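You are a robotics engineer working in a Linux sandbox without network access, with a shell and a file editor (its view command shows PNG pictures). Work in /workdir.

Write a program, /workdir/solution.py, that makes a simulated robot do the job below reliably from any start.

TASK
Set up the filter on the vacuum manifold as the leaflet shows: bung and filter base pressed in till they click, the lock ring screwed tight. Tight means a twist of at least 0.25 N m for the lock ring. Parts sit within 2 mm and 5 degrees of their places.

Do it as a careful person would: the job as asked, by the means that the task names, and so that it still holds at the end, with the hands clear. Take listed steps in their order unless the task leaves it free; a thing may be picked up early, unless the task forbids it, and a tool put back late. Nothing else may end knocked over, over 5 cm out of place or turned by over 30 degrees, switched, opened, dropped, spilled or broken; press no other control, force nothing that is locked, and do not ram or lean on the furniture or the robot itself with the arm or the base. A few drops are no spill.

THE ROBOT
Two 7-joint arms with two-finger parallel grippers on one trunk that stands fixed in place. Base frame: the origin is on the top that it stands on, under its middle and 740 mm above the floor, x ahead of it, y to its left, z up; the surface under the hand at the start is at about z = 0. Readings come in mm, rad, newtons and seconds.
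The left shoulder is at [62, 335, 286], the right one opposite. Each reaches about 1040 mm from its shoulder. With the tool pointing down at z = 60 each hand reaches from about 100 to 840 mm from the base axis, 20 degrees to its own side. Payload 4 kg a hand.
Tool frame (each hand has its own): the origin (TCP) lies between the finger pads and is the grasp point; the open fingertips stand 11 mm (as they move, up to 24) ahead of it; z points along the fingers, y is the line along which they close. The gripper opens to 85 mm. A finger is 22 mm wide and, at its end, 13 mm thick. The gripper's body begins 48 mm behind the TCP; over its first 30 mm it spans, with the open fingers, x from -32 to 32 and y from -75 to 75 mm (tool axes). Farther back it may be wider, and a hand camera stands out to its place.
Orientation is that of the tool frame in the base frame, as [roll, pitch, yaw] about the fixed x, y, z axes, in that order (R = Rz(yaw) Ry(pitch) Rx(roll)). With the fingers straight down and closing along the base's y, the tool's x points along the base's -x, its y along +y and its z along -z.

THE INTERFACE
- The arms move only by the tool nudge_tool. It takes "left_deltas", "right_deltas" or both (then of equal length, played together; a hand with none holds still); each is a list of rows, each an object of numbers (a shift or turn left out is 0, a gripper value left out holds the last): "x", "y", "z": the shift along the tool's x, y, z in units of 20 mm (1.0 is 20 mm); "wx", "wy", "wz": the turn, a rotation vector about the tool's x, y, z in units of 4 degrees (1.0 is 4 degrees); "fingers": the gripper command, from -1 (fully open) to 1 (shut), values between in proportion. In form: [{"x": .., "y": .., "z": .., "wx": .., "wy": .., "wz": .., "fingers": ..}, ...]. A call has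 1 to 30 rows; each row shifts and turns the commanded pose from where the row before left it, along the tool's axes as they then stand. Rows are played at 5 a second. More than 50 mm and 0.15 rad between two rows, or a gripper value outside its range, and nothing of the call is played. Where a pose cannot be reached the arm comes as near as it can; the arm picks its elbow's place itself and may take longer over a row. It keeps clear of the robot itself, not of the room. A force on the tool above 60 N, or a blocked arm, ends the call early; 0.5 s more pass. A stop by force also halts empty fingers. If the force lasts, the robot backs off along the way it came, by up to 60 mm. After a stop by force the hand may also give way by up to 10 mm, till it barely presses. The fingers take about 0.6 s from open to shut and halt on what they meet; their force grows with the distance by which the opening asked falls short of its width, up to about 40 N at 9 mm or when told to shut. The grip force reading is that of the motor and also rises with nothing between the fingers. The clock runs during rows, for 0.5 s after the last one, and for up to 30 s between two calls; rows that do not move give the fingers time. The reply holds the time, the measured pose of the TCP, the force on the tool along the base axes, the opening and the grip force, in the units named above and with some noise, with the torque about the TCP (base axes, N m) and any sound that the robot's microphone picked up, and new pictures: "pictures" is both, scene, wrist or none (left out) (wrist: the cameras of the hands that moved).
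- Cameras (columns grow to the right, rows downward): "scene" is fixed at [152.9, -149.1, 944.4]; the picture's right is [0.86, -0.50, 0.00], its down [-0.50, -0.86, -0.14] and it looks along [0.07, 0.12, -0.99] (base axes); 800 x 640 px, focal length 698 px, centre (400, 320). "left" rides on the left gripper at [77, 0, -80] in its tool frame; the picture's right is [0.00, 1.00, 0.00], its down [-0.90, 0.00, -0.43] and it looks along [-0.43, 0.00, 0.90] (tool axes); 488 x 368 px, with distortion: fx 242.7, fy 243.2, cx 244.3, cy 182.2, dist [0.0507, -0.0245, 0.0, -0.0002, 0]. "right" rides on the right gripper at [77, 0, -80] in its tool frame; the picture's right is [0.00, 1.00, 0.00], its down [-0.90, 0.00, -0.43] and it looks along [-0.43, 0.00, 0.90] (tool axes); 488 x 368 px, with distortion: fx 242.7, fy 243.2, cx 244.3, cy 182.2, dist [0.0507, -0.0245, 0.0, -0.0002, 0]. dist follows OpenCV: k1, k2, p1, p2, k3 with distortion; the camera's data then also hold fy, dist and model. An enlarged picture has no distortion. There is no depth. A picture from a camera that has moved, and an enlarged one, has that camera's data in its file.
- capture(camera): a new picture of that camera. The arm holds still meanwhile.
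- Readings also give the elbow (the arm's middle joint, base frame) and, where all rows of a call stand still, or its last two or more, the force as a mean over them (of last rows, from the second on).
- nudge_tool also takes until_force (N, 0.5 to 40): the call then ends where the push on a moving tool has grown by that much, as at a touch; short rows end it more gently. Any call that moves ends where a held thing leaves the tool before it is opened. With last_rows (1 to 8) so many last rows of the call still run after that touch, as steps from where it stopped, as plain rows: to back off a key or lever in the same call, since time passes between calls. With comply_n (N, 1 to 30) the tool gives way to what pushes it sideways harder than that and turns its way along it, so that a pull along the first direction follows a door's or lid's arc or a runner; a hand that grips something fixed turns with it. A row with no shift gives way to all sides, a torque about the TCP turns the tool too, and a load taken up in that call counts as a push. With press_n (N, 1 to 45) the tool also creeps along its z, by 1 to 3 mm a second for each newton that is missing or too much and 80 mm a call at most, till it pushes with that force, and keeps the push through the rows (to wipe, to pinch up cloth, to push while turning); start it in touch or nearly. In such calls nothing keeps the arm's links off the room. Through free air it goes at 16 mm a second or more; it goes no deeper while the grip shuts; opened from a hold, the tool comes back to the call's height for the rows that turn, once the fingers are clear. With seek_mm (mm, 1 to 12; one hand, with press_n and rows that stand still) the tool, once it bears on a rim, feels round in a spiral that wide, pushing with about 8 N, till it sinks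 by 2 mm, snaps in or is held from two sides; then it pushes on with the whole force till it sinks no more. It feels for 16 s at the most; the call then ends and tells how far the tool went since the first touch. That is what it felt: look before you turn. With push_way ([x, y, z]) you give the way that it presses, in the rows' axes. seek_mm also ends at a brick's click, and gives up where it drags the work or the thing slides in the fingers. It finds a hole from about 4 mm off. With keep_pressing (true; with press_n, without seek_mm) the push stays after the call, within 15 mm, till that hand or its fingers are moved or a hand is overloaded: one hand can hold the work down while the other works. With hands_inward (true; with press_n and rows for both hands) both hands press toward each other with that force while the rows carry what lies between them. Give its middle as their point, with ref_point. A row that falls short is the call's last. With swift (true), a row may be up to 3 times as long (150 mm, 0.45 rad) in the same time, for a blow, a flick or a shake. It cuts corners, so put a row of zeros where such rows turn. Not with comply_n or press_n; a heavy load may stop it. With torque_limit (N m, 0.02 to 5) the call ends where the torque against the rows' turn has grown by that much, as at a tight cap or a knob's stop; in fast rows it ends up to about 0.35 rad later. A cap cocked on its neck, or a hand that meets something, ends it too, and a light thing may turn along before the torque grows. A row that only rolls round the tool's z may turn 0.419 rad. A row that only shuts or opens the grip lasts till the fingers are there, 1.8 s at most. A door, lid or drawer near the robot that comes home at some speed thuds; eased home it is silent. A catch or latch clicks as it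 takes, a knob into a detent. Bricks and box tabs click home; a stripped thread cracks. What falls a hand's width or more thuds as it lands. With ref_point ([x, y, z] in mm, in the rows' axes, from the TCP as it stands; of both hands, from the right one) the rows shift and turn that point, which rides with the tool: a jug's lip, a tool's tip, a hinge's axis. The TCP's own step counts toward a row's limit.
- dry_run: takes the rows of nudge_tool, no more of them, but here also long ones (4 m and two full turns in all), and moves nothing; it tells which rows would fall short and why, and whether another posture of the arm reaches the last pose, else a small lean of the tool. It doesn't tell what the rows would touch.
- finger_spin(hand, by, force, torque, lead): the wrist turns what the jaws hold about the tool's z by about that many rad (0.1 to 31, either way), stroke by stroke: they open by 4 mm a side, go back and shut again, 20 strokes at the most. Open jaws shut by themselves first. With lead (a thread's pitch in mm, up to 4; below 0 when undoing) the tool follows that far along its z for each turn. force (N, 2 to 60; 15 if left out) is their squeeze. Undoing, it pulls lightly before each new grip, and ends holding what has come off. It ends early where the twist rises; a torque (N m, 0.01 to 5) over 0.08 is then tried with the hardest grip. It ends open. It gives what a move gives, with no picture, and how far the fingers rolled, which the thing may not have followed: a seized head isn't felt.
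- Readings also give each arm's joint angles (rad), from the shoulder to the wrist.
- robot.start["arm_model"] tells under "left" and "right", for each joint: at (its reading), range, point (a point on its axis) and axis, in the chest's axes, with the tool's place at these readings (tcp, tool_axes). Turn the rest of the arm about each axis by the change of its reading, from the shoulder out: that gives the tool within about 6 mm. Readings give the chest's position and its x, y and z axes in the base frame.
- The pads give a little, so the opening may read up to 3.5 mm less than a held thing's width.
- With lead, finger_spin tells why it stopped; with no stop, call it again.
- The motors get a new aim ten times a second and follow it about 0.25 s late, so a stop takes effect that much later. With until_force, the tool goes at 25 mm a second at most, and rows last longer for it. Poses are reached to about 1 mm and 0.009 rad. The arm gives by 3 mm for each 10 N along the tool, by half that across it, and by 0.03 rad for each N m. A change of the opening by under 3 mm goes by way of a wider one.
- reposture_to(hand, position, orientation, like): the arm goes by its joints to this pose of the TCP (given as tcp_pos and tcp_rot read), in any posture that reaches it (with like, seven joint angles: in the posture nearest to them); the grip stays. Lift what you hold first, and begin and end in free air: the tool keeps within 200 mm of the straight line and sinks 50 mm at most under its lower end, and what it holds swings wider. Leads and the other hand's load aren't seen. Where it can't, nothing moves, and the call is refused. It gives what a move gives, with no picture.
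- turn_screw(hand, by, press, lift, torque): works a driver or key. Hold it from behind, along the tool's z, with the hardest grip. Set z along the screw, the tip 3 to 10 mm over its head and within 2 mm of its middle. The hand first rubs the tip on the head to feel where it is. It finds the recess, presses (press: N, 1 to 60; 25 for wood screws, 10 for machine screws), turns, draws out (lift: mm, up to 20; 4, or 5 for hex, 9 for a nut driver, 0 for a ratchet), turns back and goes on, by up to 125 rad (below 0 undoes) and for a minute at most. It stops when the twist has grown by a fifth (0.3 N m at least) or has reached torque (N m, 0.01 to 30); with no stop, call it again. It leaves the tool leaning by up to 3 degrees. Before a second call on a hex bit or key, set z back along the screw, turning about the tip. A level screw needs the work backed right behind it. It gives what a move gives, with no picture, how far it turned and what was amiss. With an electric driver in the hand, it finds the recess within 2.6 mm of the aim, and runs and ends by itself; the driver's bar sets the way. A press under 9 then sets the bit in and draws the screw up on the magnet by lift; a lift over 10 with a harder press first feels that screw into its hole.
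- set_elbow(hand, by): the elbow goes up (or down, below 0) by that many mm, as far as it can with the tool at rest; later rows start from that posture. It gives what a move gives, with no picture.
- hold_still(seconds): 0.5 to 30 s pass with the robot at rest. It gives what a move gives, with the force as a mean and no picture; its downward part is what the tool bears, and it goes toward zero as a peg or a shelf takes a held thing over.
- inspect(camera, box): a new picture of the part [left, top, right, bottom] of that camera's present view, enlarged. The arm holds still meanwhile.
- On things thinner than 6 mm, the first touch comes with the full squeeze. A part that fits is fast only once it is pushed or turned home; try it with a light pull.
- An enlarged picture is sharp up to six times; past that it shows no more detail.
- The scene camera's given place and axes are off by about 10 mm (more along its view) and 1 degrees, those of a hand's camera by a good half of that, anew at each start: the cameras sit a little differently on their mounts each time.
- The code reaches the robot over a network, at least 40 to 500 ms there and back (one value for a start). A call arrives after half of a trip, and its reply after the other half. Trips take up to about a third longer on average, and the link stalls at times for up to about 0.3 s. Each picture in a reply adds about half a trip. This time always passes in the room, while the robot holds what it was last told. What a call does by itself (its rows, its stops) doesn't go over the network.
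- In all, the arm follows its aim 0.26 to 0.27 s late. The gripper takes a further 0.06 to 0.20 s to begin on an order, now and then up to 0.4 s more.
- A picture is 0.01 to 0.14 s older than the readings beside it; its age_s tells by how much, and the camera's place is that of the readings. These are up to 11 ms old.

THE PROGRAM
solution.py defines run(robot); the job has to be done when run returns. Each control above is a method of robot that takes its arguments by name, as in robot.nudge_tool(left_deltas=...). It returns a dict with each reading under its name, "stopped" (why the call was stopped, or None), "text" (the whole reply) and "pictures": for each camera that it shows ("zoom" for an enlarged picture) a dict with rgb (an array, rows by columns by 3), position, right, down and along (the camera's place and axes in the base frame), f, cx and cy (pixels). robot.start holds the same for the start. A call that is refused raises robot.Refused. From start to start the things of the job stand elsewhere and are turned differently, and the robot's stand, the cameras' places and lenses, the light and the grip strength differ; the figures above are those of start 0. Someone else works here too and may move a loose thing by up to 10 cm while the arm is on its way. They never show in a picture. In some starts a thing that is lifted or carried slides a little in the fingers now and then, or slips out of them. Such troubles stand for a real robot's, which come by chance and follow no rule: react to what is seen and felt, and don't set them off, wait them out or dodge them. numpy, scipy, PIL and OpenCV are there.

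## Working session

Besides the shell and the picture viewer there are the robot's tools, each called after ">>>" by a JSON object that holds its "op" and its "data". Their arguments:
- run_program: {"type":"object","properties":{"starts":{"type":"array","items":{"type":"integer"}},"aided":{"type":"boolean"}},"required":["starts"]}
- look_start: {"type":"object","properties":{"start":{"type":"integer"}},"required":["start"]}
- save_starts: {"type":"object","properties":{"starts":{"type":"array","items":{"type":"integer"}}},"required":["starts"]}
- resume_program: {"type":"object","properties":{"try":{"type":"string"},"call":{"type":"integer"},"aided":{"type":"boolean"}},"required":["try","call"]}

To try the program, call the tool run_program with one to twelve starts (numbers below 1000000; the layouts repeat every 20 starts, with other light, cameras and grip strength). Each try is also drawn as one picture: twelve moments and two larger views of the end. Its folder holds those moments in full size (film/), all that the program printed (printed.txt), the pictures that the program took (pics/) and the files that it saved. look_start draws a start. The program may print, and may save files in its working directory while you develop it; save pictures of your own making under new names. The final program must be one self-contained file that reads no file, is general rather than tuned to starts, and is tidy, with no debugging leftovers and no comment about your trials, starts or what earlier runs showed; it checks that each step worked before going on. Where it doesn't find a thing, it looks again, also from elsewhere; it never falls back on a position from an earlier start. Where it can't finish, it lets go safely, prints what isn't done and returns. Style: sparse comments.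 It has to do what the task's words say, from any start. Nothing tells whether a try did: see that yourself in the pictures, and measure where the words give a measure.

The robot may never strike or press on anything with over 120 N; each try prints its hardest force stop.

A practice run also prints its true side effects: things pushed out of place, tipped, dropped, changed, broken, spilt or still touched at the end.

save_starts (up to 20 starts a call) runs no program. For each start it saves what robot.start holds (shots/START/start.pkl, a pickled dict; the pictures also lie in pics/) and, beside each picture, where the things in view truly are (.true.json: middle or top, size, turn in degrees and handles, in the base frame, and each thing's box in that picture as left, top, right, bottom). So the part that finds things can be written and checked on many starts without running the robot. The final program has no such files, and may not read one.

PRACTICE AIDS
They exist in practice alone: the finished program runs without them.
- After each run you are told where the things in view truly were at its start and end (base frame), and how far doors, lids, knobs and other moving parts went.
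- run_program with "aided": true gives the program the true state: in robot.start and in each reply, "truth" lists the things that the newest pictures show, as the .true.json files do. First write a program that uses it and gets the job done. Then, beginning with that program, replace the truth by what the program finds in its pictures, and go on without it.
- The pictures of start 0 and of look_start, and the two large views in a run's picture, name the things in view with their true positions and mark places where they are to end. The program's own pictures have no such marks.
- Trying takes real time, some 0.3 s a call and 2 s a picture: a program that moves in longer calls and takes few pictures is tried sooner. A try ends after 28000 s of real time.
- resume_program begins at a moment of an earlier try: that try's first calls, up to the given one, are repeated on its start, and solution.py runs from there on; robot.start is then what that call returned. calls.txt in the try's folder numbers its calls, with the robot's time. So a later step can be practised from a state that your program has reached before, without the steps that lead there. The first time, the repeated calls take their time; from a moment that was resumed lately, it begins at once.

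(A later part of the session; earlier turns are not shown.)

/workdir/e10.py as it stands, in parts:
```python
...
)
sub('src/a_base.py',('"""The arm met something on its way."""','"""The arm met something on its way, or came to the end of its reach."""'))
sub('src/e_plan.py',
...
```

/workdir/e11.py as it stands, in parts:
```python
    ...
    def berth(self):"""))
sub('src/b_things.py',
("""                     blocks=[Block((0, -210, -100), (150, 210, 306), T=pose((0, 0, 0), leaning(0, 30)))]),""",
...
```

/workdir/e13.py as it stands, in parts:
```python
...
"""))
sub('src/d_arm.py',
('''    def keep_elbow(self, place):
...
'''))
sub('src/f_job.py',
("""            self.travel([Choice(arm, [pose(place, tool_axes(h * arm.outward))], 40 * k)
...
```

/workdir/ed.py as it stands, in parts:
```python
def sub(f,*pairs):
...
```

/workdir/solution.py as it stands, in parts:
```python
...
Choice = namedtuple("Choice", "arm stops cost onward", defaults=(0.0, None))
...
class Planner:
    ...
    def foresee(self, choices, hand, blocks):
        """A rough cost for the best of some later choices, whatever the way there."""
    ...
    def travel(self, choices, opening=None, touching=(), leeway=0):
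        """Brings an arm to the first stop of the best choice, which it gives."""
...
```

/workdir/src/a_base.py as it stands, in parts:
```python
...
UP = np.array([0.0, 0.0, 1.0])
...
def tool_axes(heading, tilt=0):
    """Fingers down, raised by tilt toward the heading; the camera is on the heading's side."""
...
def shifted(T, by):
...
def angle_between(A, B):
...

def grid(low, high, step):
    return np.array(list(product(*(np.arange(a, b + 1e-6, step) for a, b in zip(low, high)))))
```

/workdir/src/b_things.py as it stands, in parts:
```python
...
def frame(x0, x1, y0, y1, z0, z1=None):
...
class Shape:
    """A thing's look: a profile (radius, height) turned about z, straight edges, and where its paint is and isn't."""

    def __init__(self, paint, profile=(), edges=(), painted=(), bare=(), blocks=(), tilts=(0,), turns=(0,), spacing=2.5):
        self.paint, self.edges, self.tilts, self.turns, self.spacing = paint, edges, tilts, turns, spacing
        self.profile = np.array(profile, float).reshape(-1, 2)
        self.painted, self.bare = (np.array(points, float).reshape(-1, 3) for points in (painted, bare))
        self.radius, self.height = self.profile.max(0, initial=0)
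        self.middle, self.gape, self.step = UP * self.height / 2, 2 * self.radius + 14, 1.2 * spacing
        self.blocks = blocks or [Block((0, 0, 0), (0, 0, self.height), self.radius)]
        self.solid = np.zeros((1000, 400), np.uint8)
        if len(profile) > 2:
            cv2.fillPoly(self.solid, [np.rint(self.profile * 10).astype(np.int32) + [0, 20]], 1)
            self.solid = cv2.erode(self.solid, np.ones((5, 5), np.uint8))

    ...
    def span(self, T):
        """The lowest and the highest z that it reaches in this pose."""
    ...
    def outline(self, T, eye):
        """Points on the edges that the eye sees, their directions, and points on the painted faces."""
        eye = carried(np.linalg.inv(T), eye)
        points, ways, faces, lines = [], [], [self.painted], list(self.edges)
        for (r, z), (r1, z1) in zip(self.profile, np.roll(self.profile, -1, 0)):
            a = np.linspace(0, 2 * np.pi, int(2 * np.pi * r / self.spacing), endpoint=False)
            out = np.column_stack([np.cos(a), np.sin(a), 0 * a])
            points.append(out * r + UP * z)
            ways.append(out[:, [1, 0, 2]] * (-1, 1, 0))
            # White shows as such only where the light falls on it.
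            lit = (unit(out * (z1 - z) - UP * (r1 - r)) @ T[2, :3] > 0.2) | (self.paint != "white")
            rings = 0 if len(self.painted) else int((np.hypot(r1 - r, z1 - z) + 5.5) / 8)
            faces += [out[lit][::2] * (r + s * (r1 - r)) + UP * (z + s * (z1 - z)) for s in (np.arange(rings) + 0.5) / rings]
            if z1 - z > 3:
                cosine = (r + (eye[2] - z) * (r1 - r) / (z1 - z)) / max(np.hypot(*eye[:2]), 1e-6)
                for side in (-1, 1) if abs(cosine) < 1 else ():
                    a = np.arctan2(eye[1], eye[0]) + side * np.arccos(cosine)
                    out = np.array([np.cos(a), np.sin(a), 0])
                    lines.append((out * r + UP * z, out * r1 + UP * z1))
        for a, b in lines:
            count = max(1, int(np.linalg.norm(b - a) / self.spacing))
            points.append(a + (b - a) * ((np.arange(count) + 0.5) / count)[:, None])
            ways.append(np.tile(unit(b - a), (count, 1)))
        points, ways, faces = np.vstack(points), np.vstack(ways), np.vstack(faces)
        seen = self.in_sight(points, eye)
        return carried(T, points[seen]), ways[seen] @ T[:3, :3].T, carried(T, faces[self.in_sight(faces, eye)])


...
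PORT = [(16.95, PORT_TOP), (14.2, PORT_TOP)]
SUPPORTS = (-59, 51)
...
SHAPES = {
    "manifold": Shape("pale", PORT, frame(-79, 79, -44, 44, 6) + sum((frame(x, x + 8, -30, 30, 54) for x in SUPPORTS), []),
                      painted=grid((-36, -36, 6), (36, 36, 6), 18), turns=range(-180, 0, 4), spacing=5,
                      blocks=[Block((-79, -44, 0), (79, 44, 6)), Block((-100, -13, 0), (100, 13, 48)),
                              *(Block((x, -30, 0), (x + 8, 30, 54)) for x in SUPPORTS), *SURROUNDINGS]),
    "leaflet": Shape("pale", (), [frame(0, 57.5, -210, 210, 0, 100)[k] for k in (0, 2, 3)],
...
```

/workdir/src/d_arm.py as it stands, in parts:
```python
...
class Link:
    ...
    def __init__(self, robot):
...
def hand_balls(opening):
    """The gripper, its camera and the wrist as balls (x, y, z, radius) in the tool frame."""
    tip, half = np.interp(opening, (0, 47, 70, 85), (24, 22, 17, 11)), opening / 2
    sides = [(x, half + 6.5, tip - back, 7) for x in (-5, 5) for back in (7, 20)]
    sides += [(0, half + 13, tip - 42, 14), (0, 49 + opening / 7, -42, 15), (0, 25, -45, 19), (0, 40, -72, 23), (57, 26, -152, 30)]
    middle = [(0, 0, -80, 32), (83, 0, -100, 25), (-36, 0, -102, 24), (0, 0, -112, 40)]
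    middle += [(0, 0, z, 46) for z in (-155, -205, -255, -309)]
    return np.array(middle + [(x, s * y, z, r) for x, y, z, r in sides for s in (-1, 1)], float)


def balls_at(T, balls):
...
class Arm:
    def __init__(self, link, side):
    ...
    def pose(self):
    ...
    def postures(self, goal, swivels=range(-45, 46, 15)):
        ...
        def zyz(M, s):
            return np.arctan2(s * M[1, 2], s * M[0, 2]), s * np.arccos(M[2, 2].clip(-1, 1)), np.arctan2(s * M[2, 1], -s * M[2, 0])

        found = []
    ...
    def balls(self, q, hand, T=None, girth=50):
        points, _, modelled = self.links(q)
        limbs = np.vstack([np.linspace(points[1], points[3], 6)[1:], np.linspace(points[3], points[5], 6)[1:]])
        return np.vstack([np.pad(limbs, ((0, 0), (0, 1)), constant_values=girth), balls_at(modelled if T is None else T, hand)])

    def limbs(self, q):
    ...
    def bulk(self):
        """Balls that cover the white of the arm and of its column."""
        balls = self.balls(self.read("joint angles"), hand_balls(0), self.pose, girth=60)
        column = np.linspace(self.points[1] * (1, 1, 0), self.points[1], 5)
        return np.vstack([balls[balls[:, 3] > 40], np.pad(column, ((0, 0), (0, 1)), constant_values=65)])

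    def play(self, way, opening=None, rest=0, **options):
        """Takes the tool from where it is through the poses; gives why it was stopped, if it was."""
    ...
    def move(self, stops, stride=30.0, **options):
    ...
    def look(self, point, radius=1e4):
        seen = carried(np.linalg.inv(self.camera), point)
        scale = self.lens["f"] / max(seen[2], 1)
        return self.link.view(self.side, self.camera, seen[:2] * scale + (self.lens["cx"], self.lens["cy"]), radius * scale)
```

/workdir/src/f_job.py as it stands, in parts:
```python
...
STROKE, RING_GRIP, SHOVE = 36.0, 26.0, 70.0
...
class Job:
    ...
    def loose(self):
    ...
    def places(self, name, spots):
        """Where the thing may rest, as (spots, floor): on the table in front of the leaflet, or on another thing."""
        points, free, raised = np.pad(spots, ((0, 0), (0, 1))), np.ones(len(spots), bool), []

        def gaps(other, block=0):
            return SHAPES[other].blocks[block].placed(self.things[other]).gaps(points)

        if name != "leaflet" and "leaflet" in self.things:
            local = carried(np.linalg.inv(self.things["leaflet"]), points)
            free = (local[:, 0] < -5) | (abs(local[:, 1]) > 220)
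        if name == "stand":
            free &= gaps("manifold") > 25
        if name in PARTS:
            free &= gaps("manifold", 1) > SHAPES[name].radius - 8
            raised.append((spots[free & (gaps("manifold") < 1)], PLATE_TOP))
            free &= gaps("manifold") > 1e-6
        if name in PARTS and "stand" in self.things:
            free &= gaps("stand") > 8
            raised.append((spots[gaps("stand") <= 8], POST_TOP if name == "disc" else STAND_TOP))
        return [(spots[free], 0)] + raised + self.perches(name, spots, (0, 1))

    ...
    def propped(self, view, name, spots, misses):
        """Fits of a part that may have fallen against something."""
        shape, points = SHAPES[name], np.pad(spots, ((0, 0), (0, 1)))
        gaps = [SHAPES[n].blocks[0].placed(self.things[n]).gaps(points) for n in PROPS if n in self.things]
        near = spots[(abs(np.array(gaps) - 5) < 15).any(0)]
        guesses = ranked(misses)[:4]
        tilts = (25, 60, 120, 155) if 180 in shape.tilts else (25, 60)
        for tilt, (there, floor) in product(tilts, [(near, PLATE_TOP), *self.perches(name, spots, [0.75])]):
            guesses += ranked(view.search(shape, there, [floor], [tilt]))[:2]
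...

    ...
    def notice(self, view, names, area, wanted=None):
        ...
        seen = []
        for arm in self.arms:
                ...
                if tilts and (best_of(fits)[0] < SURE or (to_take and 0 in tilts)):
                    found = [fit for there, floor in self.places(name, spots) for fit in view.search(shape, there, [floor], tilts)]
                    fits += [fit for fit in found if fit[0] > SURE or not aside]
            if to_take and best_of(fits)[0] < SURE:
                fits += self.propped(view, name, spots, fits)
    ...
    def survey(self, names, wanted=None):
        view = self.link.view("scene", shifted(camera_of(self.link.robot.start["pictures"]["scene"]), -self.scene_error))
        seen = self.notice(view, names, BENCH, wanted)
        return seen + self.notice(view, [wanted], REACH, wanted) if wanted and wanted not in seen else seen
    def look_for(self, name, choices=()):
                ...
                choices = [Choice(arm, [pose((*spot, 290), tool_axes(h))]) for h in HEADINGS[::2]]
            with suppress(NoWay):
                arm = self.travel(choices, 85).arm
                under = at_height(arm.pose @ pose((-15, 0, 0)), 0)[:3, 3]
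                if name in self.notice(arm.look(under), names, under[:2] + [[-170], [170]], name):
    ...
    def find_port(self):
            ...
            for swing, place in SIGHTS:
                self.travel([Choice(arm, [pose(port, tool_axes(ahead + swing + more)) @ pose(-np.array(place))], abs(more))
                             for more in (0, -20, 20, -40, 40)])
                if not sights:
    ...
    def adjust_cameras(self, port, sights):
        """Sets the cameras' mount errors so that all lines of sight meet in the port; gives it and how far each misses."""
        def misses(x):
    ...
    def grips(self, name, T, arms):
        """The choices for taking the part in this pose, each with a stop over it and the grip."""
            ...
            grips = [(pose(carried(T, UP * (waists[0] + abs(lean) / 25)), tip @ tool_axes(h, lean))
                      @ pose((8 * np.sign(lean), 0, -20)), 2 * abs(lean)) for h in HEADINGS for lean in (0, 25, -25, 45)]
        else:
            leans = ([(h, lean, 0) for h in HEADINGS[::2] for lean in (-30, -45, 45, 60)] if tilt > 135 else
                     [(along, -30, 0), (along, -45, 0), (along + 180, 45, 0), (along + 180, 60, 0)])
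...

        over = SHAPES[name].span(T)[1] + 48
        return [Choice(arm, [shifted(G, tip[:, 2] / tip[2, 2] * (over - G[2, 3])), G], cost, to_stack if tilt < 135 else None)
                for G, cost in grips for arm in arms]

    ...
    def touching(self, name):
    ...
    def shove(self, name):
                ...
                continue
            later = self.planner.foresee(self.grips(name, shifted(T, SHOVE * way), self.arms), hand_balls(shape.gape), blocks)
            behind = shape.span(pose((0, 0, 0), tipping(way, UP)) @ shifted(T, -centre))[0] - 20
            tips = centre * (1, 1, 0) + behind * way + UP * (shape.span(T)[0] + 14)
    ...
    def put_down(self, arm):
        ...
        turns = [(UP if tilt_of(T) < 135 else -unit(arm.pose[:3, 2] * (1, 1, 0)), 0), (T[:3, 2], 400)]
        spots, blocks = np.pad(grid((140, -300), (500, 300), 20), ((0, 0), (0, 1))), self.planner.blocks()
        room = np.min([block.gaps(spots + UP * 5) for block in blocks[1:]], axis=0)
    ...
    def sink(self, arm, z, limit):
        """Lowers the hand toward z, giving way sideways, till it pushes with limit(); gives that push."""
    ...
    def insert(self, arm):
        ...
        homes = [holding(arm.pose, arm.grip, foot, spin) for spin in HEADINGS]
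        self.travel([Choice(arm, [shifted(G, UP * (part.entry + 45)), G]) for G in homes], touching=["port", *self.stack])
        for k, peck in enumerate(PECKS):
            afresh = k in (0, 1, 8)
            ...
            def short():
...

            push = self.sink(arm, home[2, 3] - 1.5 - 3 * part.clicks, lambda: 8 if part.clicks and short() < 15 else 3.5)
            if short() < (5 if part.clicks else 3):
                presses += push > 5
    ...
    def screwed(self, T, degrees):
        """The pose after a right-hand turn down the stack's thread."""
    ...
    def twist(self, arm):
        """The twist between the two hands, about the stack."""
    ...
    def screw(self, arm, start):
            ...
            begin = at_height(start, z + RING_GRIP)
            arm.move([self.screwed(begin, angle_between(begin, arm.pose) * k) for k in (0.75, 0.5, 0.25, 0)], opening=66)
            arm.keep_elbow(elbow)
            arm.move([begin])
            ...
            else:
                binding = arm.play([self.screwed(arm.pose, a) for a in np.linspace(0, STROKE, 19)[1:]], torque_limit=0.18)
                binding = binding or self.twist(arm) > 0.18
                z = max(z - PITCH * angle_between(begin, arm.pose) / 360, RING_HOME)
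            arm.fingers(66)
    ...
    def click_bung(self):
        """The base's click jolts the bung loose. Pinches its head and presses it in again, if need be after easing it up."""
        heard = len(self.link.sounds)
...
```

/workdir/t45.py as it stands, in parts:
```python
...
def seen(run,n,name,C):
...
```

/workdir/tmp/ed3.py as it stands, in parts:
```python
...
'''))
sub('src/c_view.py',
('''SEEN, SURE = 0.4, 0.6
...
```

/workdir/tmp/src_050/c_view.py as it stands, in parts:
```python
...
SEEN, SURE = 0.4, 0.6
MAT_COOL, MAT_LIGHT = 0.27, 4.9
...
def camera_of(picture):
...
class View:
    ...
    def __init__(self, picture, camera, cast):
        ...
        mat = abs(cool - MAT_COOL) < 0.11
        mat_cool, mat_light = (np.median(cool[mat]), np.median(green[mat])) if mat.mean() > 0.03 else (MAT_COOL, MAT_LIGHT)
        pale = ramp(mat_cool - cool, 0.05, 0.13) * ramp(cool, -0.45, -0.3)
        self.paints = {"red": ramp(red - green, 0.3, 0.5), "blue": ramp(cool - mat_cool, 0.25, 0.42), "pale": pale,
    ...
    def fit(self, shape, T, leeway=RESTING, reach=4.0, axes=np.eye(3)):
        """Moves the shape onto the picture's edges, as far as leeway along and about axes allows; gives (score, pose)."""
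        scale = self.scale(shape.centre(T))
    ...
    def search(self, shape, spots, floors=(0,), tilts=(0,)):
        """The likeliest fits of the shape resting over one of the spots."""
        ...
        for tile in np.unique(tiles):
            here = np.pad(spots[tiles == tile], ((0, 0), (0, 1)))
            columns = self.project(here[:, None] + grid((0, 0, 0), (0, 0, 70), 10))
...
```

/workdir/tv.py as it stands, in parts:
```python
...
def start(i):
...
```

```bash
cd /workdir && cat > e14.py <<'E'
from ed import sub
sub('src/b_things.py',
("""    def __init__(self, paint, profile=(), edges=(), painted=(), bare=(), blocks=(), tilts=(0,), turns=(0,), spacing=2.5):
""","""    def __init__(self, paint, profile=(), edges=(), painted=(), bare=(), blocks=(), tilts=(0,), turns=(0,),
                 spacing=2.5):
"""),
("""            faces += [out[lit][::2] * (r + s * (r1 - r)) + UP * (z + s * (z1 - z)) for s in (np.arange(rings) + 0.5) / rings]
""","""            for s in (np.arange(rings) + 0.5) / rings:
                faces.append(out[lit][::2] * (r + s * (r1 - r)) + UP * (z + s * (z1 - z)))
"""),
("""    "manifold": Shape("pale", PORT, frame(-79, 79, -44, 44, 6) + sum((frame(x, x + 8, -30, 30, 54) for x in SUPPORTS), []),
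""","""    "manifold": Shape("pale", PORT, sum((frame(x, x + 8, -30, 30, 54) for x in SUPPORTS), frame(-79, 79, -44, 44, 6)),
"""))
sub('src/c_view.py',
("""        mat_cool, mat_light = (np.median(cool[mat]), np.median(green[mat])) if mat.mean() > 0.03 else (MAT_COOL, MAT_LIGHT)
""","""        mat_cool, mat_light = MAT_COOL, MAT_LIGHT
        if mat.mean() > 0.03:
            mat_cool, mat_light = np.median(cool[mat]), np.median(green[mat])
"""),
('"""Moves the shape onto the picture\'s edges, as far as leeway along and about axes allows; gives (score, pose)."""',
 '"""Moves the shape onto the picture\'s edges, within leeway along and about axes; gives (score, pose)."""'))
sub('src/d_arm.py',
("""    sides += [(0, half + 13, tip - 42, 14), (0, 49 + opening / 7, -42, 15), (0, 25, -45, 19), (0, 40, -72, 23), (57, 26, -152, 30)]
""","""    sides += [(0, half + 13, tip - 42, 14), (0, 49 + opening / 7, -42, 15)]
    sides += [(0, 25, -45, 19), (0, 40, -72, 23), (57, 26, -152, 30)]
"""),
("""            return np.arctan2(s * M[1, 2], s * M[0, 2]), s * np.arccos(M[2, 2].clip(-1, 1)), np.arctan2(s * M[2, 1], -s * M[2, 0])
""","""            return (np.arctan2(s * M[1, 2], s * M[0, 2]), s * np.arccos(M[2, 2].clip(-1, 1)),
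                    np.arctan2(s * M[2, 1], -s * M[2, 0]))
"""),
("""        return np.vstack([np.pad(limbs, ((0, 0), (0, 1)), constant_values=girth), balls_at(modelled if T is None else T, hand)])
""","""        return np.vstack([padded(limbs, girth), balls_at(modelled if T is None else T, hand)])
"""),
("np.pad(column, ((0, 0), (0, 1)), constant_values=65)","padded(column, 65)"),
("""        return self.link.view(self.side, self.camera, seen[:2] * scale + (self.lens["cx"], self.lens["cy"]), radius * scale)
""","""        middle = seen[:2] * scale + (self.lens["cx"], self.lens["cy"])
        return self.link.view(self.side, self.camera, middle, radius * scale)
"""))
sub('src/a_base.py',("def grid(low, high, step):","""def padded(rows, value=0):
    return np.pad(rows, ((0, 0), (0, 1)), constant_values=value)


def grid(low, high, step):"""))
sub('src/c_view.py',("np.pad(spots[tiles == tile], ((0, 0), (0, 1)))","padded(spots[tiles == tile])"))
sub('src/f_job.py',
("points, free, raised = np.pad(spots, ((0, 0), (0, 1))),","points, free, raised = padded(spots),"),
("SHAPES[name], np.pad(spots, ((0, 0), (0, 1)))","SHAPES[name], padded(spots)"),
("np.pad(grid((140, -300), (500, 300), 20), ((0, 0), (0, 1)))","padded(grid((140, -300), (500, 300), 20))"),
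("""                    found = [fit for there, floor in self.places(name, spots) for fit in view.search(shape, there, [floor], tilts)]
                    fits += [fit for fit in found if fit[0] > SURE or not aside]
""","""                    for there, floor in self.places(name, spots):
                        fits += [fit for fit in view.search(shape, there, [floor], tilts) if fit[0] > SURE or not aside]
"""),
("""        view = self.link.view("scene", shifted(camera_of(self.link.robot.start["pictures"]["scene"]), -self.scene_error))
""","""        camera = shifted(camera_of(self.link.robot.start["pictures"]["scene"]), -self.scene_error)
        view = self.link.view("scene", camera)
"""),
("""                self.travel([Choice(arm, [pose(port, tool_axes(ahead + swing + more)) @ pose(-np.array(place))], abs(more))
""","""                back = pose(-np.array(place))
                self.travel([Choice(arm, [pose(port, tool_axes(ahead + swing + more)) @ back], abs(more))
"""),
('"""Sets the cameras\' mount errors so that all lines of sight meet in the port; gives it and how far each misses."""',
 '"""Sets the mount errors so that all lines of sight meet in the port; gives it and how far each misses."""'),
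("""                      @ pose((8 * np.sign(lean), 0, -20)), 2 * abs(lean)) for h in HEADINGS for lean in (0, 25, -25, 45)]
""","""                      @ pose((8 * np.sign(lean), 0, -20)), 2 * abs(lean))
                     for h in HEADINGS for lean in (0, 25, -25, 45)]
"""),
("""        over = SHAPES[name].span(T)[1] + 48
        return [Choice(arm, [shifted(G, tip[:, 2] / tip[2, 2] * (over - G[2, 3])), G], cost, to_stack if tilt < 135 else None)
""","""        over, onward = SHAPES[name].span(T)[1] + 48, to_stack if tilt < 135 else None
        return [Choice(arm, [shifted(G, tip[:, 2] / tip[2, 2] * (over - G[2, 3])), G], cost, onward)
"""),
("""            with suppress(NoWay):
                return self.travel(self.grips(name, self.things[name], arms), SHAPES[name].gape, self.touching(name))[:2]
""","""            grips = self.grips(name, self.things[name], arms)
            with suppress(NoWay):
                return self.travel(grips, SHAPES[name].gape, self.touching(name))[:2]
"""),
("""            later = self.planner.foresee(self.grips(name, shifted(T, SHOVE * way), self.arms), hand_balls(shape.gape), blocks)
""","""            grips = self.grips(name, shifted(T, SHOVE * way), self.arms)
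            later = self.planner.foresee(grips, hand_balls(shape.gape), blocks)
"""),
("""        self.travel([Choice(arm, [shifted(G, UP * (part.entry + 45)), G]) for G in homes], touching=["port", *self.stack])
""","""        choices = [Choice(arm, [shifted(G, UP * (part.entry + 45)), G]) for G in homes]
        self.travel(choices, touching=["port", *self.stack])
"""),
("""            push = self.sink(arm, home[2, 3] - 1.5 - 3 * part.clicks, lambda: 8 if part.clicks and short() < 15 else 3.5)
""","""            deepest = home[2, 3] - 1.5 - 3 * part.clicks
            push = self.sink(arm, deepest, lambda: 8 if part.clicks and short() < 15 else 3.5)
"""),
("""            arm.move([self.screwed(begin, angle_between(begin, arm.pose) * k) for k in (0.75, 0.5, 0.25, 0)], opening=66)
""","""            turned = angle_between(begin, arm.pose)
            arm.move([self.screwed(begin, turned * share) for share in (0.75, 0.5, 0.25, 0)], opening=66)
"""),
("""                binding = arm.play([self.screwed(arm.pose, a) for a in np.linspace(0, STROKE, 19)[1:]], torque_limit=0.18)
                binding = binding or self.twist(arm) > 0.18
""","""                stroke = [self.screwed(arm.pose, degrees) for degrees in np.linspace(0, STROKE, 19)[1:]]
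                binding = arm.play(stroke, torque_limit=0.18) or self.twist(arm) > 0.18
"""),
('"""The base\'s click jolts the bung loose. Pinches its head and presses it in again, if need be after easing it up."""',
 '"""The base\'s click jolts the bung loose: presses it in again by its head, if need be after easing it up."""'),
)
E
python3 e14.py && python3 build.py && awk 'length>120{print FNR": "length}' solution.py; python3 build.py dev; OMP_NUM_THREADS=1 python3 t13.py 0; OMP_NUM_THREADS=1 python3 t37.py 050_start153 bung "(32,34)" 34
```

```text
0 port [353. -34.] hold right h116/t72 m0.48 screw h-110/t58 gap 7 m0.43 click right h98/t60 12s
32 scene ['bung'] (array([186.47, 156.68,  15.  ]), 0, -134, np.float64(0.76)) 1s
34 right ['bung'] (array([181.68, 161.59,  15.  ]), 0, 30, np.float64(0.76)) 1s
```

>>> {"op": "run_program", "data": {"starts": [165,185,173,161,166,168,172,174,176,178,179,193]}}

```text
start 165: the program ran to its end; ended at 1171 s after 450 calls; force stops 0; side effects: none; picture: runs/052_start165/film.png
truly, at the start (base frame, mm): sintered filter disc middle [171.0, -26.0, 42.0], turned -106.0 degrees; filter funnel middle [152.0, 163.0, 43.0], turned 57.0 degrees; rubber bung middle [425.0, 283.0, 15.0], turned 164.0 degrees; filter base middle [302.0, -65.0, 36.0], turned -156.0 degrees; lock ring middle [286.0, 227.0, 11.0], turned 170.0 degrees; filter leaflet middle [462.0, -98.0, 133.0], turned -140.0 degrees; filter parts stand middle [204.0, -36.0, 19.0], turned -106.0 degrees; test vial middle [555.0, 421.0, 31.0], turned -135.0 degrees; test vial middle [506.0, 371.0, 31.0], turned -135.0 degrees; black vial cap middle [513.0, 463.0, 7.0], turned -135.0 degrees; black vial cap middle [463.0, 414.0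, 7.0], turned -135.0 degrees; test vial middle [605.0, 470.0, 31.0], turned -135.0 degrees; black vial cap middle [562.0, 513.0, 7.0], turned -135.0 degrees; clear case cover middle [627.0, 313.0, 52.0], turned -135.0 degrees
truly, at the end (base frame, mm): sintered filter disc middle [296.0, 85.0, 126.0], turned -91.0 degrees; filter funnel middle [297.0, 84.0, 169.0], turned 44.0 degrees; rubber bung middle [297.0, 85.0, 63.0], turned 164.0 degrees; filter base middle [297.0, 85.0, 90.0], turned 178.0 degrees; lock ring middle [297.0, 85.0, 126.0], turned 131.0 degrees; filter leaflet middle [462.0, -98.0, 133.0], turned -140.0 degrees; black vial cap middle [513.0, 463.0, 7.0], turned -135.0 degrees; black vial cap middle [463.0, 414.0, 7.0], turned -135.0 degrees; test vial middle [555.0, 421.0, 31.0], turned -135.0 degrees; test vial middle [506.0, 371.0, 31.0], turned -135.0 degrees; black vial cap middle [562.0, 513.0, 7.0], turned -135.0 degrees; test vial middle [605.0, 470.0, 31.0], turned -135.0 degrees
Trouble: the ring isn't where it seemed to be.
The filter is set up.
sounds ['snap', 'snap', 'pop', 'snap'] calls 450 pics 47 cpu 352 time 1170.6

start 185: the program ran to its end; ended at 1140 s after 448 calls; force stops 0; side effects: none; picture: runs/052_start185/film.png
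truly, at the start (base frame, mm): sintered filter disc middle [171.0, -26.0, 42.0], turned -106.0 degrees; filter funnel middle [152.0, 163.0, 43.0], turned 57.0 degrees; rubber bung middle [425.0, 283.0, 15.0], turned 164.0 degrees; filter base middle [302.0, -65.0, 36.0], turned -156.0 degrees; lock ring middle [286.0, 227.0, 11.0], turned 170.0 degrees; filter leaflet middle [462.0, -98.0, 133.0], turned -140.0 degrees; filter parts stand middle [204.0, -36.0, 19.0], turned -106.0 degrees; test vial middle [506.0, 371.0, 31.0], turned -135.0 degrees; test vial middle [555.0, 421.0, 31.0], turned -135.0 degrees; black vial cap middle [463.0, 414.0, 7.0], turned -135.0 degrees; black vial cap middle [513.0, 463.0, 7.0], turned -135.0 degrees; test vial middle [605.0, 470.0, 31.0], turned -135.0 degrees; black vial cap middle [562.0, 513.0, 7.0], turned -135.0 degrees; clear case cover middle [627.0, 313.0, 52.0], turned -135.0 degrees
truly, at the end (base frame, mm): sintered filter disc middle [297.0, 85.0, 126.0], turned -91.0 degrees; filter funnel middle [297.0, 84.0, 169.0], turned 43.0 degrees; rubber bung middle [297.0, 85.0, 63.0], turned 164.0 degrees; filter base middle [297.0, 85.0, 90.0], turned 163.0 degrees; lock ring middle [297.0, 85.0, 126.0], turned 150.0 degrees; filter leaflet middle [462.0, -98.0, 133.0], turned -140.0 degrees; black vial cap middle [513.0, 463.0, 7.0], turned -135.0 degrees; black vial cap middle [463.0, 414.0, 7.0], turned -135.0 degrees; test vial middle [555.0, 421.0, 31.0], turned -135.0 degrees; test vial middle [506.0, 371.0, 31.0], turned -135.0 degrees; black vial cap middle [562.0, 513.0, 7.0], turned -135.0 degrees; test vial middle [605.0, 470.0, 31.0], turned -135.0 degrees
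The filter is set up.
sounds ['snap', 'snap', 'pop', 'snap'] calls 448 pics 43 cpu 340 time 1139.6

start 173: the program ran to its end; ended at 1175 s after 462 calls; force stops 0; side effects: none; picture: runs/052_start173/film.png
truly, at the start (base frame, mm): sintered filter disc middle [346.0, -136.0, 42.0], turned -74.0 degrees; filter funnel middle [403.0, 205.0, 43.0], turned 77.0 degrees; rubber bung middle [182.0, 162.0, 15.0], turned 138.0 degrees; filter base middle [117.0, -35.0, 36.0], turned 61.0 degrees; lock ring middle [210.0, -22.0, 11.0], turned -127.0 degrees; filter parts stand middle [379.0, -127.0, 19.0], turned -74.0 degrees; filter leaflet middle [604.0, 95.0, 133.0], turned -86.0 degrees; clear case cover middle [422.0, 465.0, 52.0], turned -90.0 degrees; test vial middle [295.0, 420.0, 31.0], turned -90.0 degrees; black vial cap middle [235.0, 420.0, 7.0], turned -90.0 degrees; test vial middle [295.0, 490.0, 31.0], turned -90.0 degrees; black vial cap middle [235.0, 490.0, 7.0], turned -90.0 degrees
truly, at the end (base frame, mm): sintered filter disc middle [350.0, 70.0, 126.0], turned -52.0 degrees; filter funnel middle [350.0, 71.0, 169.0], turned 60.0 degrees; rubber bung middle [350.0, 70.0, 63.0], turned 31.0 degrees; filter base middle [350.0, 70.0, 90.0], turned 73.0 degrees; lock ring middle [350.0, 70.0, 126.0], turned -106.0 degrees; clear case cover middle [422.0, 465.0, 52.0], turned -90.0 degrees; test vial middle [295.0, 560.0, 31.0], turned -90.0 degrees; test vial middle [295.0, 490.0, 31.0], turned -90.0 degrees; test vial middle [295.0, 420.0, 31.0], turned -90.0 degrees; black vial cap middle [235.0, 560.0, 7.0], turned -90.0 degrees; black vial cap middle [235.0, 490.0, 7.0], turned -90.0 degrees; test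 kit case middle [350.0, 740.0, 16.0], turned -90.0 degrees; kit leaflet middle [634.0, 740.0, 133.0], turned -90.0 degrees; black vial cap middle [235.0, 420.0, 7.0], turned -90.0 degrees
Trouble: the right hand doesn't see the port well.
Trouble: the disc doesn't sit right.
The filter is set up.
sounds ['snap', 'snap', 'pop', 'snap'] calls 462 pics 61 cpu 305 time 1175.1

start 161: the program ran to its end; ended at 1015 s after 412 calls; force stops 0; side effects: none; picture: runs/052_start161/film.png
truly, at the start (base frame, mm): sintered filter disc middle [296.0, -148.0, 42.0], turned -85.0 degrees; filter funnel middle [393.0, 241.0, 43.0], turned 103.0 degrees; rubber bung middle [252.0, -29.0, 15.0], turned -166.0 degrees; filter base middle [114.0, 53.0, 36.0], turned -45.0 degrees; lock ring middle [102.0, -47.0, 11.0], turned 85.0 degrees; filter leaflet middle [575.0, -10.0, 133.0], turned -82.0 degrees; clear case cover middle [422.0, 465.0, 52.0], turned -90.0 degrees; filter parts stand middle [331.0, -145.0, 19.0], turned -85.0 degrees; test vial middle [295.0, 420.0, 31.0], turned -90.0 degrees; test vial middle [295.0, 490.0, 31.0], turned -90.0 degrees; black vial cap middle [235.0, 420.0, 7.0], turned -90.0 degrees
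truly, at the end (base frame, mm): sintered filter disc middle [351.0, 70.0, 126.0], turned -68.0 degrees; filter funnel middle [351.0, 70.0, 169.0], turned 86.0 degrees; rubber bung middle [350.0, 70.0, 63.0], turned 120.0 degrees; filter base middle [350.0, 70.0, 90.0], turned -59.0 degrees; lock ring middle [350.0, 70.0, 126.0], turned 121.0 degrees; clear case cover middle [422.0, 465.0, 52.0], turned -90.0 degrees; test vial middle [295.0, 560.0, 31.0], turned -90.0 degrees; test vial middle [295.0, 490.0, 31.0], turned -90.0 degrees; test vial middle [295.0, 420.0, 31.0], turned -90.0 degrees; black vial cap middle [235.0, 560.0, 7.0], turned -90.0 degrees; black vial cap middle [235.0, 490.0, 7.0], turned -90.0 degrees; test kit case middle [350.0, 740.0, 16.0], turned -90.0 degrees; kit leaflet middle [634.0, 740.0, 133.0], turned -90.0 degrees; black vial cap middle [235.0, 420.0, 7.0], turned -90.0 degrees
The filter is set up.
sounds ['snap', 'snap', 'pop', 'snap'] calls 412 pics 39 cpu 182 time 1014.7

start 166: the program ran to its end; ended at 1025 s after 413 calls; force stops 0; side effects: none; picture: runs/052_start166/film.png
truly, at the start (base frame, mm): sintered filter disc middle [203.0, -233.0, 42.0], turned -72.0 degrees; filter funnel middle [54.0, 109.0, 43.0], turned -128.0 degrees; rubber bung middle [262.0, 192.0, 15.0], turned -25.0 degrees; filter base middle [347.0, -103.0, 36.0], turned 136.0 degrees; lock ring middle [346.0, 44.0, 11.0], turned 25.0 degrees; filter leaflet middle [514.0, 8.0, 133.0], turned -89.0 degrees; clear case cover middle [322.0, 365.0, 52.0], turned -90.0 degrees; filter parts stand middle [236.0, -222.0, 19.0], turned -72.0 degrees; test vial middle [195.0, 320.0, 31.0], turned -90.0 degrees;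 test vial middle [195.0, 390.0, 31.0], turned -90.0 degrees; black vial cap middle [135.0, 320.0, 7.0], turned -90.0 degrees
truly, at the end (base frame, mm): sintered filter disc middle [250.0, -30.0, 126.0], turned -59.0 degrees; filter funnel middle [251.0, -30.0, 169.0], turned -145.0 degrees; rubber bung middle [250.0, -30.0, 63.0], turned -27.0 degrees; filter base middle [250.0, -30.0, 90.0], turned 149.0 degrees; lock ring middle [250.0, -30.0, 126.0], turned 2.0 degrees; kit leaflet middle [534.0, 640.0, 133.0], turned -90.0 degrees; clear case cover middle [322.0, 365.0, 52.0], turned -90.0 degrees; test kit case middle [250.0, 640.0, 16.0], turned -90.0 degrees; test vial middle [195.0, 460.0, 31.0], turned -90.0 degrees
The filter is set up.
sounds ['snap', 'snap', 'pop', 'snap'] calls 413 pics 39 cpu 205 time 1025.0

start 168: the program ran to its end; ended at 1211 s after 451 calls; force stops 0; side effects: none; picture: runs/052_start168/film.png
truly, at the start (base frame, mm): sintered filter disc middle [346.0, -113.0, 42.0], turned -84.0 degrees; filter funnel middle [438.0, 57.0, 43.0], turned 30.0 degrees; rubber bung middle [318.0, 202.0, 15.0], turned -88.0 degrees; filter base middle [289.0, 52.0, 36.0], turned -161.0 degrees; lock ring middle [220.0, -96.0, 11.0], turned -178.0 degrees; filter parts stand middle [381.0, -110.0, 19.0], turned -84.0 degrees; clear case cover middle [422.0, 465.0, 52.0], turned -90.0 degrees; filter leaflet middle [598.0, -28.0, 133.0], turned -85.0 degrees; test vial middle [295.0, 420.0, 31.0], turned -90.0 degrees; test vial middle [295.0, 490.0, 31.0], turned -90.0 degrees; black vial cap middle [235.0, 420.0, 7.0], turned -90.0 degrees; black vial cap middle [235.0, 490.0, 7.0], turned -90.0 degrees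; test vial middle [295.0, 560.0, 31.0], turned -90.0 degrees
truly, at the end (base frame, mm): sintered filter disc middle [350.0, 70.0, 126.0], turned -98.0 degrees; filter funnel middle [351.0, 70.0, 169.0], turned 17.0 degrees; rubber bung middle [350.0, 70.0, 63.0], turned -27.0 degrees; filter base middle [350.0, 70.0, 90.0], turned -58.0 degrees; lock ring middle [350.0, 70.0, 126.0], turned -141.0 degrees; clear case cover middle [422.0, 465.0, 52.0], turned -90.0 degrees; test vial middle [295.0, 560.0, 31.0], turned -90.0 degrees; test vial middle [295.0, 490.0, 31.0], turned -90.0 degrees; test vial middle [295.0, 420.0, 31.0], turned -90.0 degrees; black vial cap middle [235.0, 560.0, 7.0], turned -90.0 degrees; black vial cap middle [235.0, 490.0, 7.0], turned -90.0 degrees; test kit case middle [350.0, 740.0, 16.0], turned -90.0 degrees; kit leaflet middle [634.0, 740.0, 133.0], turned -90.0 degrees; black vial cap middle [235.0, 420.0, 7.0], turned -90.0 degrees
Trouble: the base slipped out of the fingers.
Trouble: the funnel slipped out of the fingers.
The filter is set up.
sounds ['snap', 'snap', 'pop', 'snap'] calls 451 pics 47 cpu 374 time 1211.3

start 172: the program ran to its end; ended at 1489 s after 518 calls; force stops 0; side effects: fk cap2 was pushed out of place; picture: runs/052_start172/film.png
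truly, at the start (base frame, mm): sintered filter disc middle [391.0, -160.0, 42.0], turned -83.0 degrees; filter funnel middle [448.0, -32.0, 43.0], turned 25.0 degrees; rubber bung middle [408.0, 184.0, 15.0], turned -110.0 degrees; filter base middle [171.0, -47.0, 36.0], turned 72.0 degrees; lock ring middle [273.0, -203.0, 11.0], turned 168.0 degrees; filter leaflet middle [623.0, -71.0, 133.0], turned -90.0 degrees; filter parts stand middle [426.0, -156.0, 19.0], turned -83.0 degrees; clear case cover middle [422.0, 365.0, 52.0], turned -90.0 degrees; test vial middle [295.0, 320.0, 31.0], turned -90.0 degrees; black vial cap middle [235.0, 320.0, 7.0], turned -90.0 degrees; test vial middle [295.0, 390.0, 31.0], turned -90.0 degrees
truly, at the end (base frame, mm): sintered filter disc middle [350.0, -30.0, 126.0], turned -51.0 degrees; filter funnel middle [350.0, -30.0, 169.0], turned 11.0 degrees; rubber bung middle [350.0, -30.0, 63.0], turned -135.0 degrees; filter base middle [350.0, -30.0, 90.0], turned 67.0 degrees; lock ring middle [350.0, -30.0, 126.0], turned 172.0 degrees; clear case cover middle [422.0, 365.0, 52.0], turned -90.0 degrees; test vial middle [295.0, 460.0, 31.0], turned -90.0 degrees; kit leaflet middle [634.0, 640.0, 133.0], turned -90.0 degrees; test kit case middle [350.0, 640.0, 16.0], turned -90.0 degrees; test vial middle [295.0, 390.0, 31.0], turned -90.0 degrees; black vial cap middle [235.0, 460.0, 7.0], turned -90.0 degrees
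Trouble: the base slipped out of the fingers.
Trouble: the ring isn't where it seemed to be.
Trouble: the ring doesn't sit right.
The filter is set up.
sounds ['snap', 'thud', 'snap', 'pop', 'snap'] calls 518 pics 61 cpu 622 time 1488.9

start 174: the program ran to its end; ended at 1026 s after 403 calls; force stops 0; side effects: none; picture: runs/052_start174/film.png
truly, at the start (base frame, mm): sintered filter disc middle [402.0, -129.0, 42.0], turned -77.0 degrees; filter funnel middle [177.0, 64.0, 43.0], turned -71.0 degrees; rubber bung middle [231.0, -42.0, 15.0], turned 66.0 degrees; filter base middle [251.0, 36.0, 36.0], turned 81.0 degrees; lock ring middle [416.0, 189.0, 11.0], turned -88.0 degrees; clear case cover middle [422.0, 465.0, 52.0], turned -90.0 degrees; test vial middle [295.0, 420.0, 31.0], turned -90.0 degrees; filter leaflet middle [624.0, 70.0, 133.0], turned -90.0 degrees; filter parts stand middle [436.0, -121.0, 19.0], turned -77.0 degrees; test vial middle [295.0, 490.0, 31.0], turned -90.0 degrees; black vial cap middle [235.0, 420.0, 7.0], turned -90.0 degrees; test vial middle [295.0, 560.0, 31.0], turned -90.0 degrees; black vial cap middle [235.0, 490.0, 7.0], turned -90.0 degrees
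truly, at the end (base frame, mm): sintered filter disc middle [351.0, 70.0, 126.0], turned -61.0 degrees; filter funnel middle [351.0, 70.0, 169.0], turned -89.0 degrees; rubber bung middle [350.0, 70.0, 63.0], turned 91.0 degrees; filter base middle [350.0, 70.0, 90.0], turned 67.0 degrees; lock ring middle [350.0, 70.0, 126.0], turned -115.0 degrees; clear case cover middle [422.0, 465.0, 52.0], turned -90.0 degrees; test vial middle [295.0, 560.0, 31.0], turned -90.0 degrees; test vial middle [295.0, 490.0, 31.0], turned -90.0 degrees; test vial middle [295.0, 420.0, 31.0], turned -90.0 degrees; black vial cap middle [235.0, 560.0, 7.0], turned -90.0 degrees; black vial cap middle [235.0, 490.0, 7.0], turned -90.0 degrees; kit leaflet middle [634.0, 740.0, 133.0], turned -90.0 degrees; test kit case middle [350.0, 740.0, 16.0], turned -90.0 degrees
The filter is set up.
sounds ['snap', 'snap', 'pop', 'snap'] calls 403 pics 39 cpu 265 time 1025.7

start 176: the program ran to its end; ended at 1112 s after 412 calls; force stops 0; side effects: none; picture: runs/052_start176/film.png
truly, at the start (base frame, mm): sintered filter disc middle [312.0, -151.0, 42.0], turned -64.0 degrees; filter funnel middle [344.0, 217.0, 43.0], turned -66.0 degrees; rubber bung middle [208.0, 183.0, 15.0], turned -78.0 degrees; filter base middle [246.0, 10.0, 36.0], turned -27.0 degrees; lock ring middle [428.0, 13.0, 11.0], turned 68.0 degrees; filter parts stand middle [343.0, -136.0, 19.0], turned -64.0 degrees; filter leaflet middle [588.0, 73.0, 133.0], turned -91.0 degrees; clear case cover middle [422.0, 465.0, 52.0], turned -90.0 degrees; test vial middle [295.0, 420.0, 31.0], turned -90.0 degrees; black vial cap middle [235.0, 420.0, 7.0], turned -90.0 degrees; test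 vial middle [295.0, 490.0, 31.0], turned -90.0 degrees
truly, at the end (base frame, mm): sintered filter disc middle [350.0, 70.0, 126.0], turned -50.0 degrees; filter funnel middle [351.0, 70.0, 169.0], turned -84.0 degrees; rubber bung middle [350.0, 70.0, 63.0], turned -77.0 degrees; filter base middle [350.0, 70.0, 90.0], turned -14.0 degrees; lock ring middle [350.0, 70.0, 126.0], turned 58.0 degrees; clear case cover middle [422.0, 465.0, 52.0], turned -90.0 degrees; test vial middle [295.0, 560.0, 31.0], turned -90.0 degrees; test vial middle [295.0, 490.0, 31.0], turned -90.0 degrees; test vial middle [295.0, 420.0, 31.0], turned -90.0 degrees; black vial cap middle [235.0, 560.0, 7.0], turned -90.0 degrees; black vial cap middle [235.0, 490.0, 7.0], turned -90.0 degrees; test kit case middle [350.0, 740.0, 16.0], turned -90.0 degrees; kit leaflet middle [634.0, 740.0, 133.0], turned -90.0 degrees; black vial cap middle [235.0, 420.0, 7.0], turned -90.0 degrees
The filter is set up.
sounds ['snap', 'snap', 'pop', 'snap'] calls 412 pics 39 cpu 277 time 1112.0

start 178: the program ran to its end; ended at 1039 s after 408 calls; force stops 0; side effects: none; picture: runs/052_start178/film.png
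truly, at the start (base frame, mm): sintered filter disc middle [392.0, -142.0, 42.0], turned -64.0 degrees; filter funnel middle [323.0, 218.0, 43.0], turned -116.0 degrees; rubber bung middle [192.0, 190.0, 15.0], turned -56.0 degrees; filter base middle [209.0, 4.0, 36.0], turned -103.0 degrees; lock ring middle [236.0, -156.0, 11.0], turned -36.0 degrees; filter parts stand middle [423.0, -127.0, 19.0], turned -64.0 degrees; clear case cover middle [422.0, 465.0, 52.0], turned -90.0 degrees; filter leaflet middle [615.0, 5.0, 133.0], turned -88.0 degrees; test vial middle [295.0, 420.0, 31.0], turned -90.0 degrees; test vial middle [295.0, 490.0, 31.0], turned -90.0 degrees; black vial cap middle [235.0, 420.0, 7.0], turned -90.0 degrees; test vial middle [295.0, 560.0, 31.0], turned -90.0 degrees; black vial cap middle [235.0, 490.0, 7.0], turned -90.0 degrees
truly, at the end (base frame, mm): sintered filter disc middle [350.0, 70.0, 126.0], turned -67.0 degrees; filter funnel middle [350.0, 70.0, 169.0], turned -133.0 degrees; rubber bung middle [350.0, 70.0, 63.0], turned -118.0 degrees; filter base middle [350.0, 70.0, 90.0], turned -90.0 degrees; lock ring middle [350.0, 70.0, 126.0], turned 1.0 degrees; clear case cover middle [422.0, 465.0, 52.0], turned -90.0 degrees; test vial middle [295.0, 560.0, 31.0], turned -90.0 degrees; test vial middle [295.0, 490.0, 31.0], turned -90.0 degrees; test vial middle [295.0, 420.0, 31.0], turned -90.0 degrees; black vial cap middle [235.0, 560.0, 7.0], turned -90.0 degrees; black vial cap middle [235.0, 490.0, 7.0], turned -90.0 degrees; test kit case middle [350.0, 740.0, 16.0], turned -90.0 degrees; kit leaflet middle [634.0, 740.0, 133.0], turned -90.0 degrees; black vial cap middle [235.0, 420.0, 7.0], turned -90.0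 degrees
The filter is set up.
sounds ['snap', 'snap', 'pop', 'snap'] calls 408 pics 39 cpu 224 time 1038.7

start 179: the program ran to its end; ended at 1031 s after 459 calls; force stops 0; side effects: none; picture: runs/052_start179/film.png
truly, at the start (base frame, mm): sintered filter disc middle [241.0, -141.0, 42.0], turned -84.0 degrees; filter funnel middle [213.0, 33.0, 43.0], turned 97.0 degrees; rubber bung middle [219.0, 127.0, 15.0], turned -23.0 degrees; filter base middle [395.0, 105.0, 36.0], turned 77.0 degrees; lock ring middle [120.0, 19.0, 11.0], turned 73.0 degrees; filter leaflet middle [565.0, -5.0, 133.0], turned -88.0 degrees; clear case cover middle [372.0, 415.0, 52.0], turned -90.0 degrees; filter parts stand middle [275.0, -137.0, 19.0], turned -84.0 degrees; test vial middle [245.0, 370.0, 31.0], turned -90.0 degrees; test vial middle [245.0, 440.0, 31.0], turned -90.0 degrees; black vial cap middle [185.0, 370.0, 7.0], turned -90.0 degrees; test vial middle [245.0, 510.0, 31.0], turned -90.0 degrees; black vial cap middle [185.0, 440.0, 7.0], turned -90.0 degrees
truly, at the end (base frame, mm): sintered filter disc middle [300.0, 20.0, 126.0], turned -66.0 degrees; filter funnel middle [300.0, 21.0, 169.0], turned 82.0 degrees; rubber bung middle [300.0, 20.0, 63.0], turned -52.0 degrees; filter base middle [300.0, 20.0, 90.0], turned 62.0 degrees; lock ring middle [300.0, 20.0, 126.0], turned 36.0 degrees; clear case cover middle [372.0, 415.0, 52.0], turned -90.0 degrees; kit leaflet middle [584.0, 690.0, 133.0], turned -90.0 degrees; test vial middle [245.0, 510.0, 31.0], turned -90.0 degrees; test vial middle [245.0, 440.0, 31.0], turned -90.0 degrees; test kit case middle [300.0, 690.0, 16.0], turned -90.0 degrees;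 test vial middle [245.0, 370.0, 31.0], turned -90.0 degrees
The filter is set up.
sounds ['snap', 'snap', 'pop', 'snap'] calls 459 pics 40 cpu 190 time 1030.9

start 193: the program ran to its end; ended at 1021 s after 417 calls; force stops 0; side effects: none; picture: runs/052_start193/film.png
truly, at the start (base frame, mm): sintered filter disc middle [346.0, -136.0, 42.0], turned -74.0 degrees; filter funnel middle [403.0, 205.0, 43.0], turned 77.0 degrees; rubber bung middle [181.0, 162.0, 15.0], turned 138.0 degrees; filter base middle [117.0, -35.0, 36.0], turned 61.0 degrees; lock ring middle [210.0, -22.0, 11.0], turned -127.0 degrees; filter parts stand middle [379.0, -127.0, 19.0], turned -74.0 degrees; filter leaflet middle [604.0, 95.0, 133.0], turned -86.0 degrees; clear case cover middle [422.0, 465.0, 52.0], turned -90.0 degrees; test vial middle [295.0, 420.0, 31.0], turned -90.0 degrees; black vial cap middle [235.0, 420.0, 7.0], turned -90.0 degrees; test vial middle [295.0, 490.0, 31.0], turned -90.0 degrees
truly, at the end (base frame, mm): sintered filter disc middle [350.0, 70.0, 126.0], turned -73.0 degrees; filter funnel middle [350.0, 70.0, 169.0], turned 63.0 degrees; rubber bung middle [350.0, 70.0, 63.0], turned 139.0 degrees; filter base middle [350.0, 70.0, 90.0], turned 80.0 degrees; lock ring middle [350.0, 70.0, 126.0], turned -152.0 degrees; clear case cover middle [422.0, 465.0, 52.0], turned -90.0 degrees; test vial middle [295.0, 560.0, 31.0], turned -90.0 degrees; test vial middle [295.0, 490.0, 31.0], turned -90.0 degrees; test vial middle [295.0, 420.0, 31.0], turned -90.0 degrees; black vial cap middle [235.0, 560.0, 7.0], turned -90.0 degrees; black vial cap middle [235.0, 490.0, 7.0], turned -90.0 degrees; kit leaflet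 middle [634.0, 740.0, 133.0], turned -90.0 degrees; test kit case middle [350.0, 740.0, 16.0], turned -90.0 degrees
The filter is set up.
sounds ['snap', 'snap', 'pop', 'snap'] calls 417 pics 39 cpu 178 time 1020.7
```

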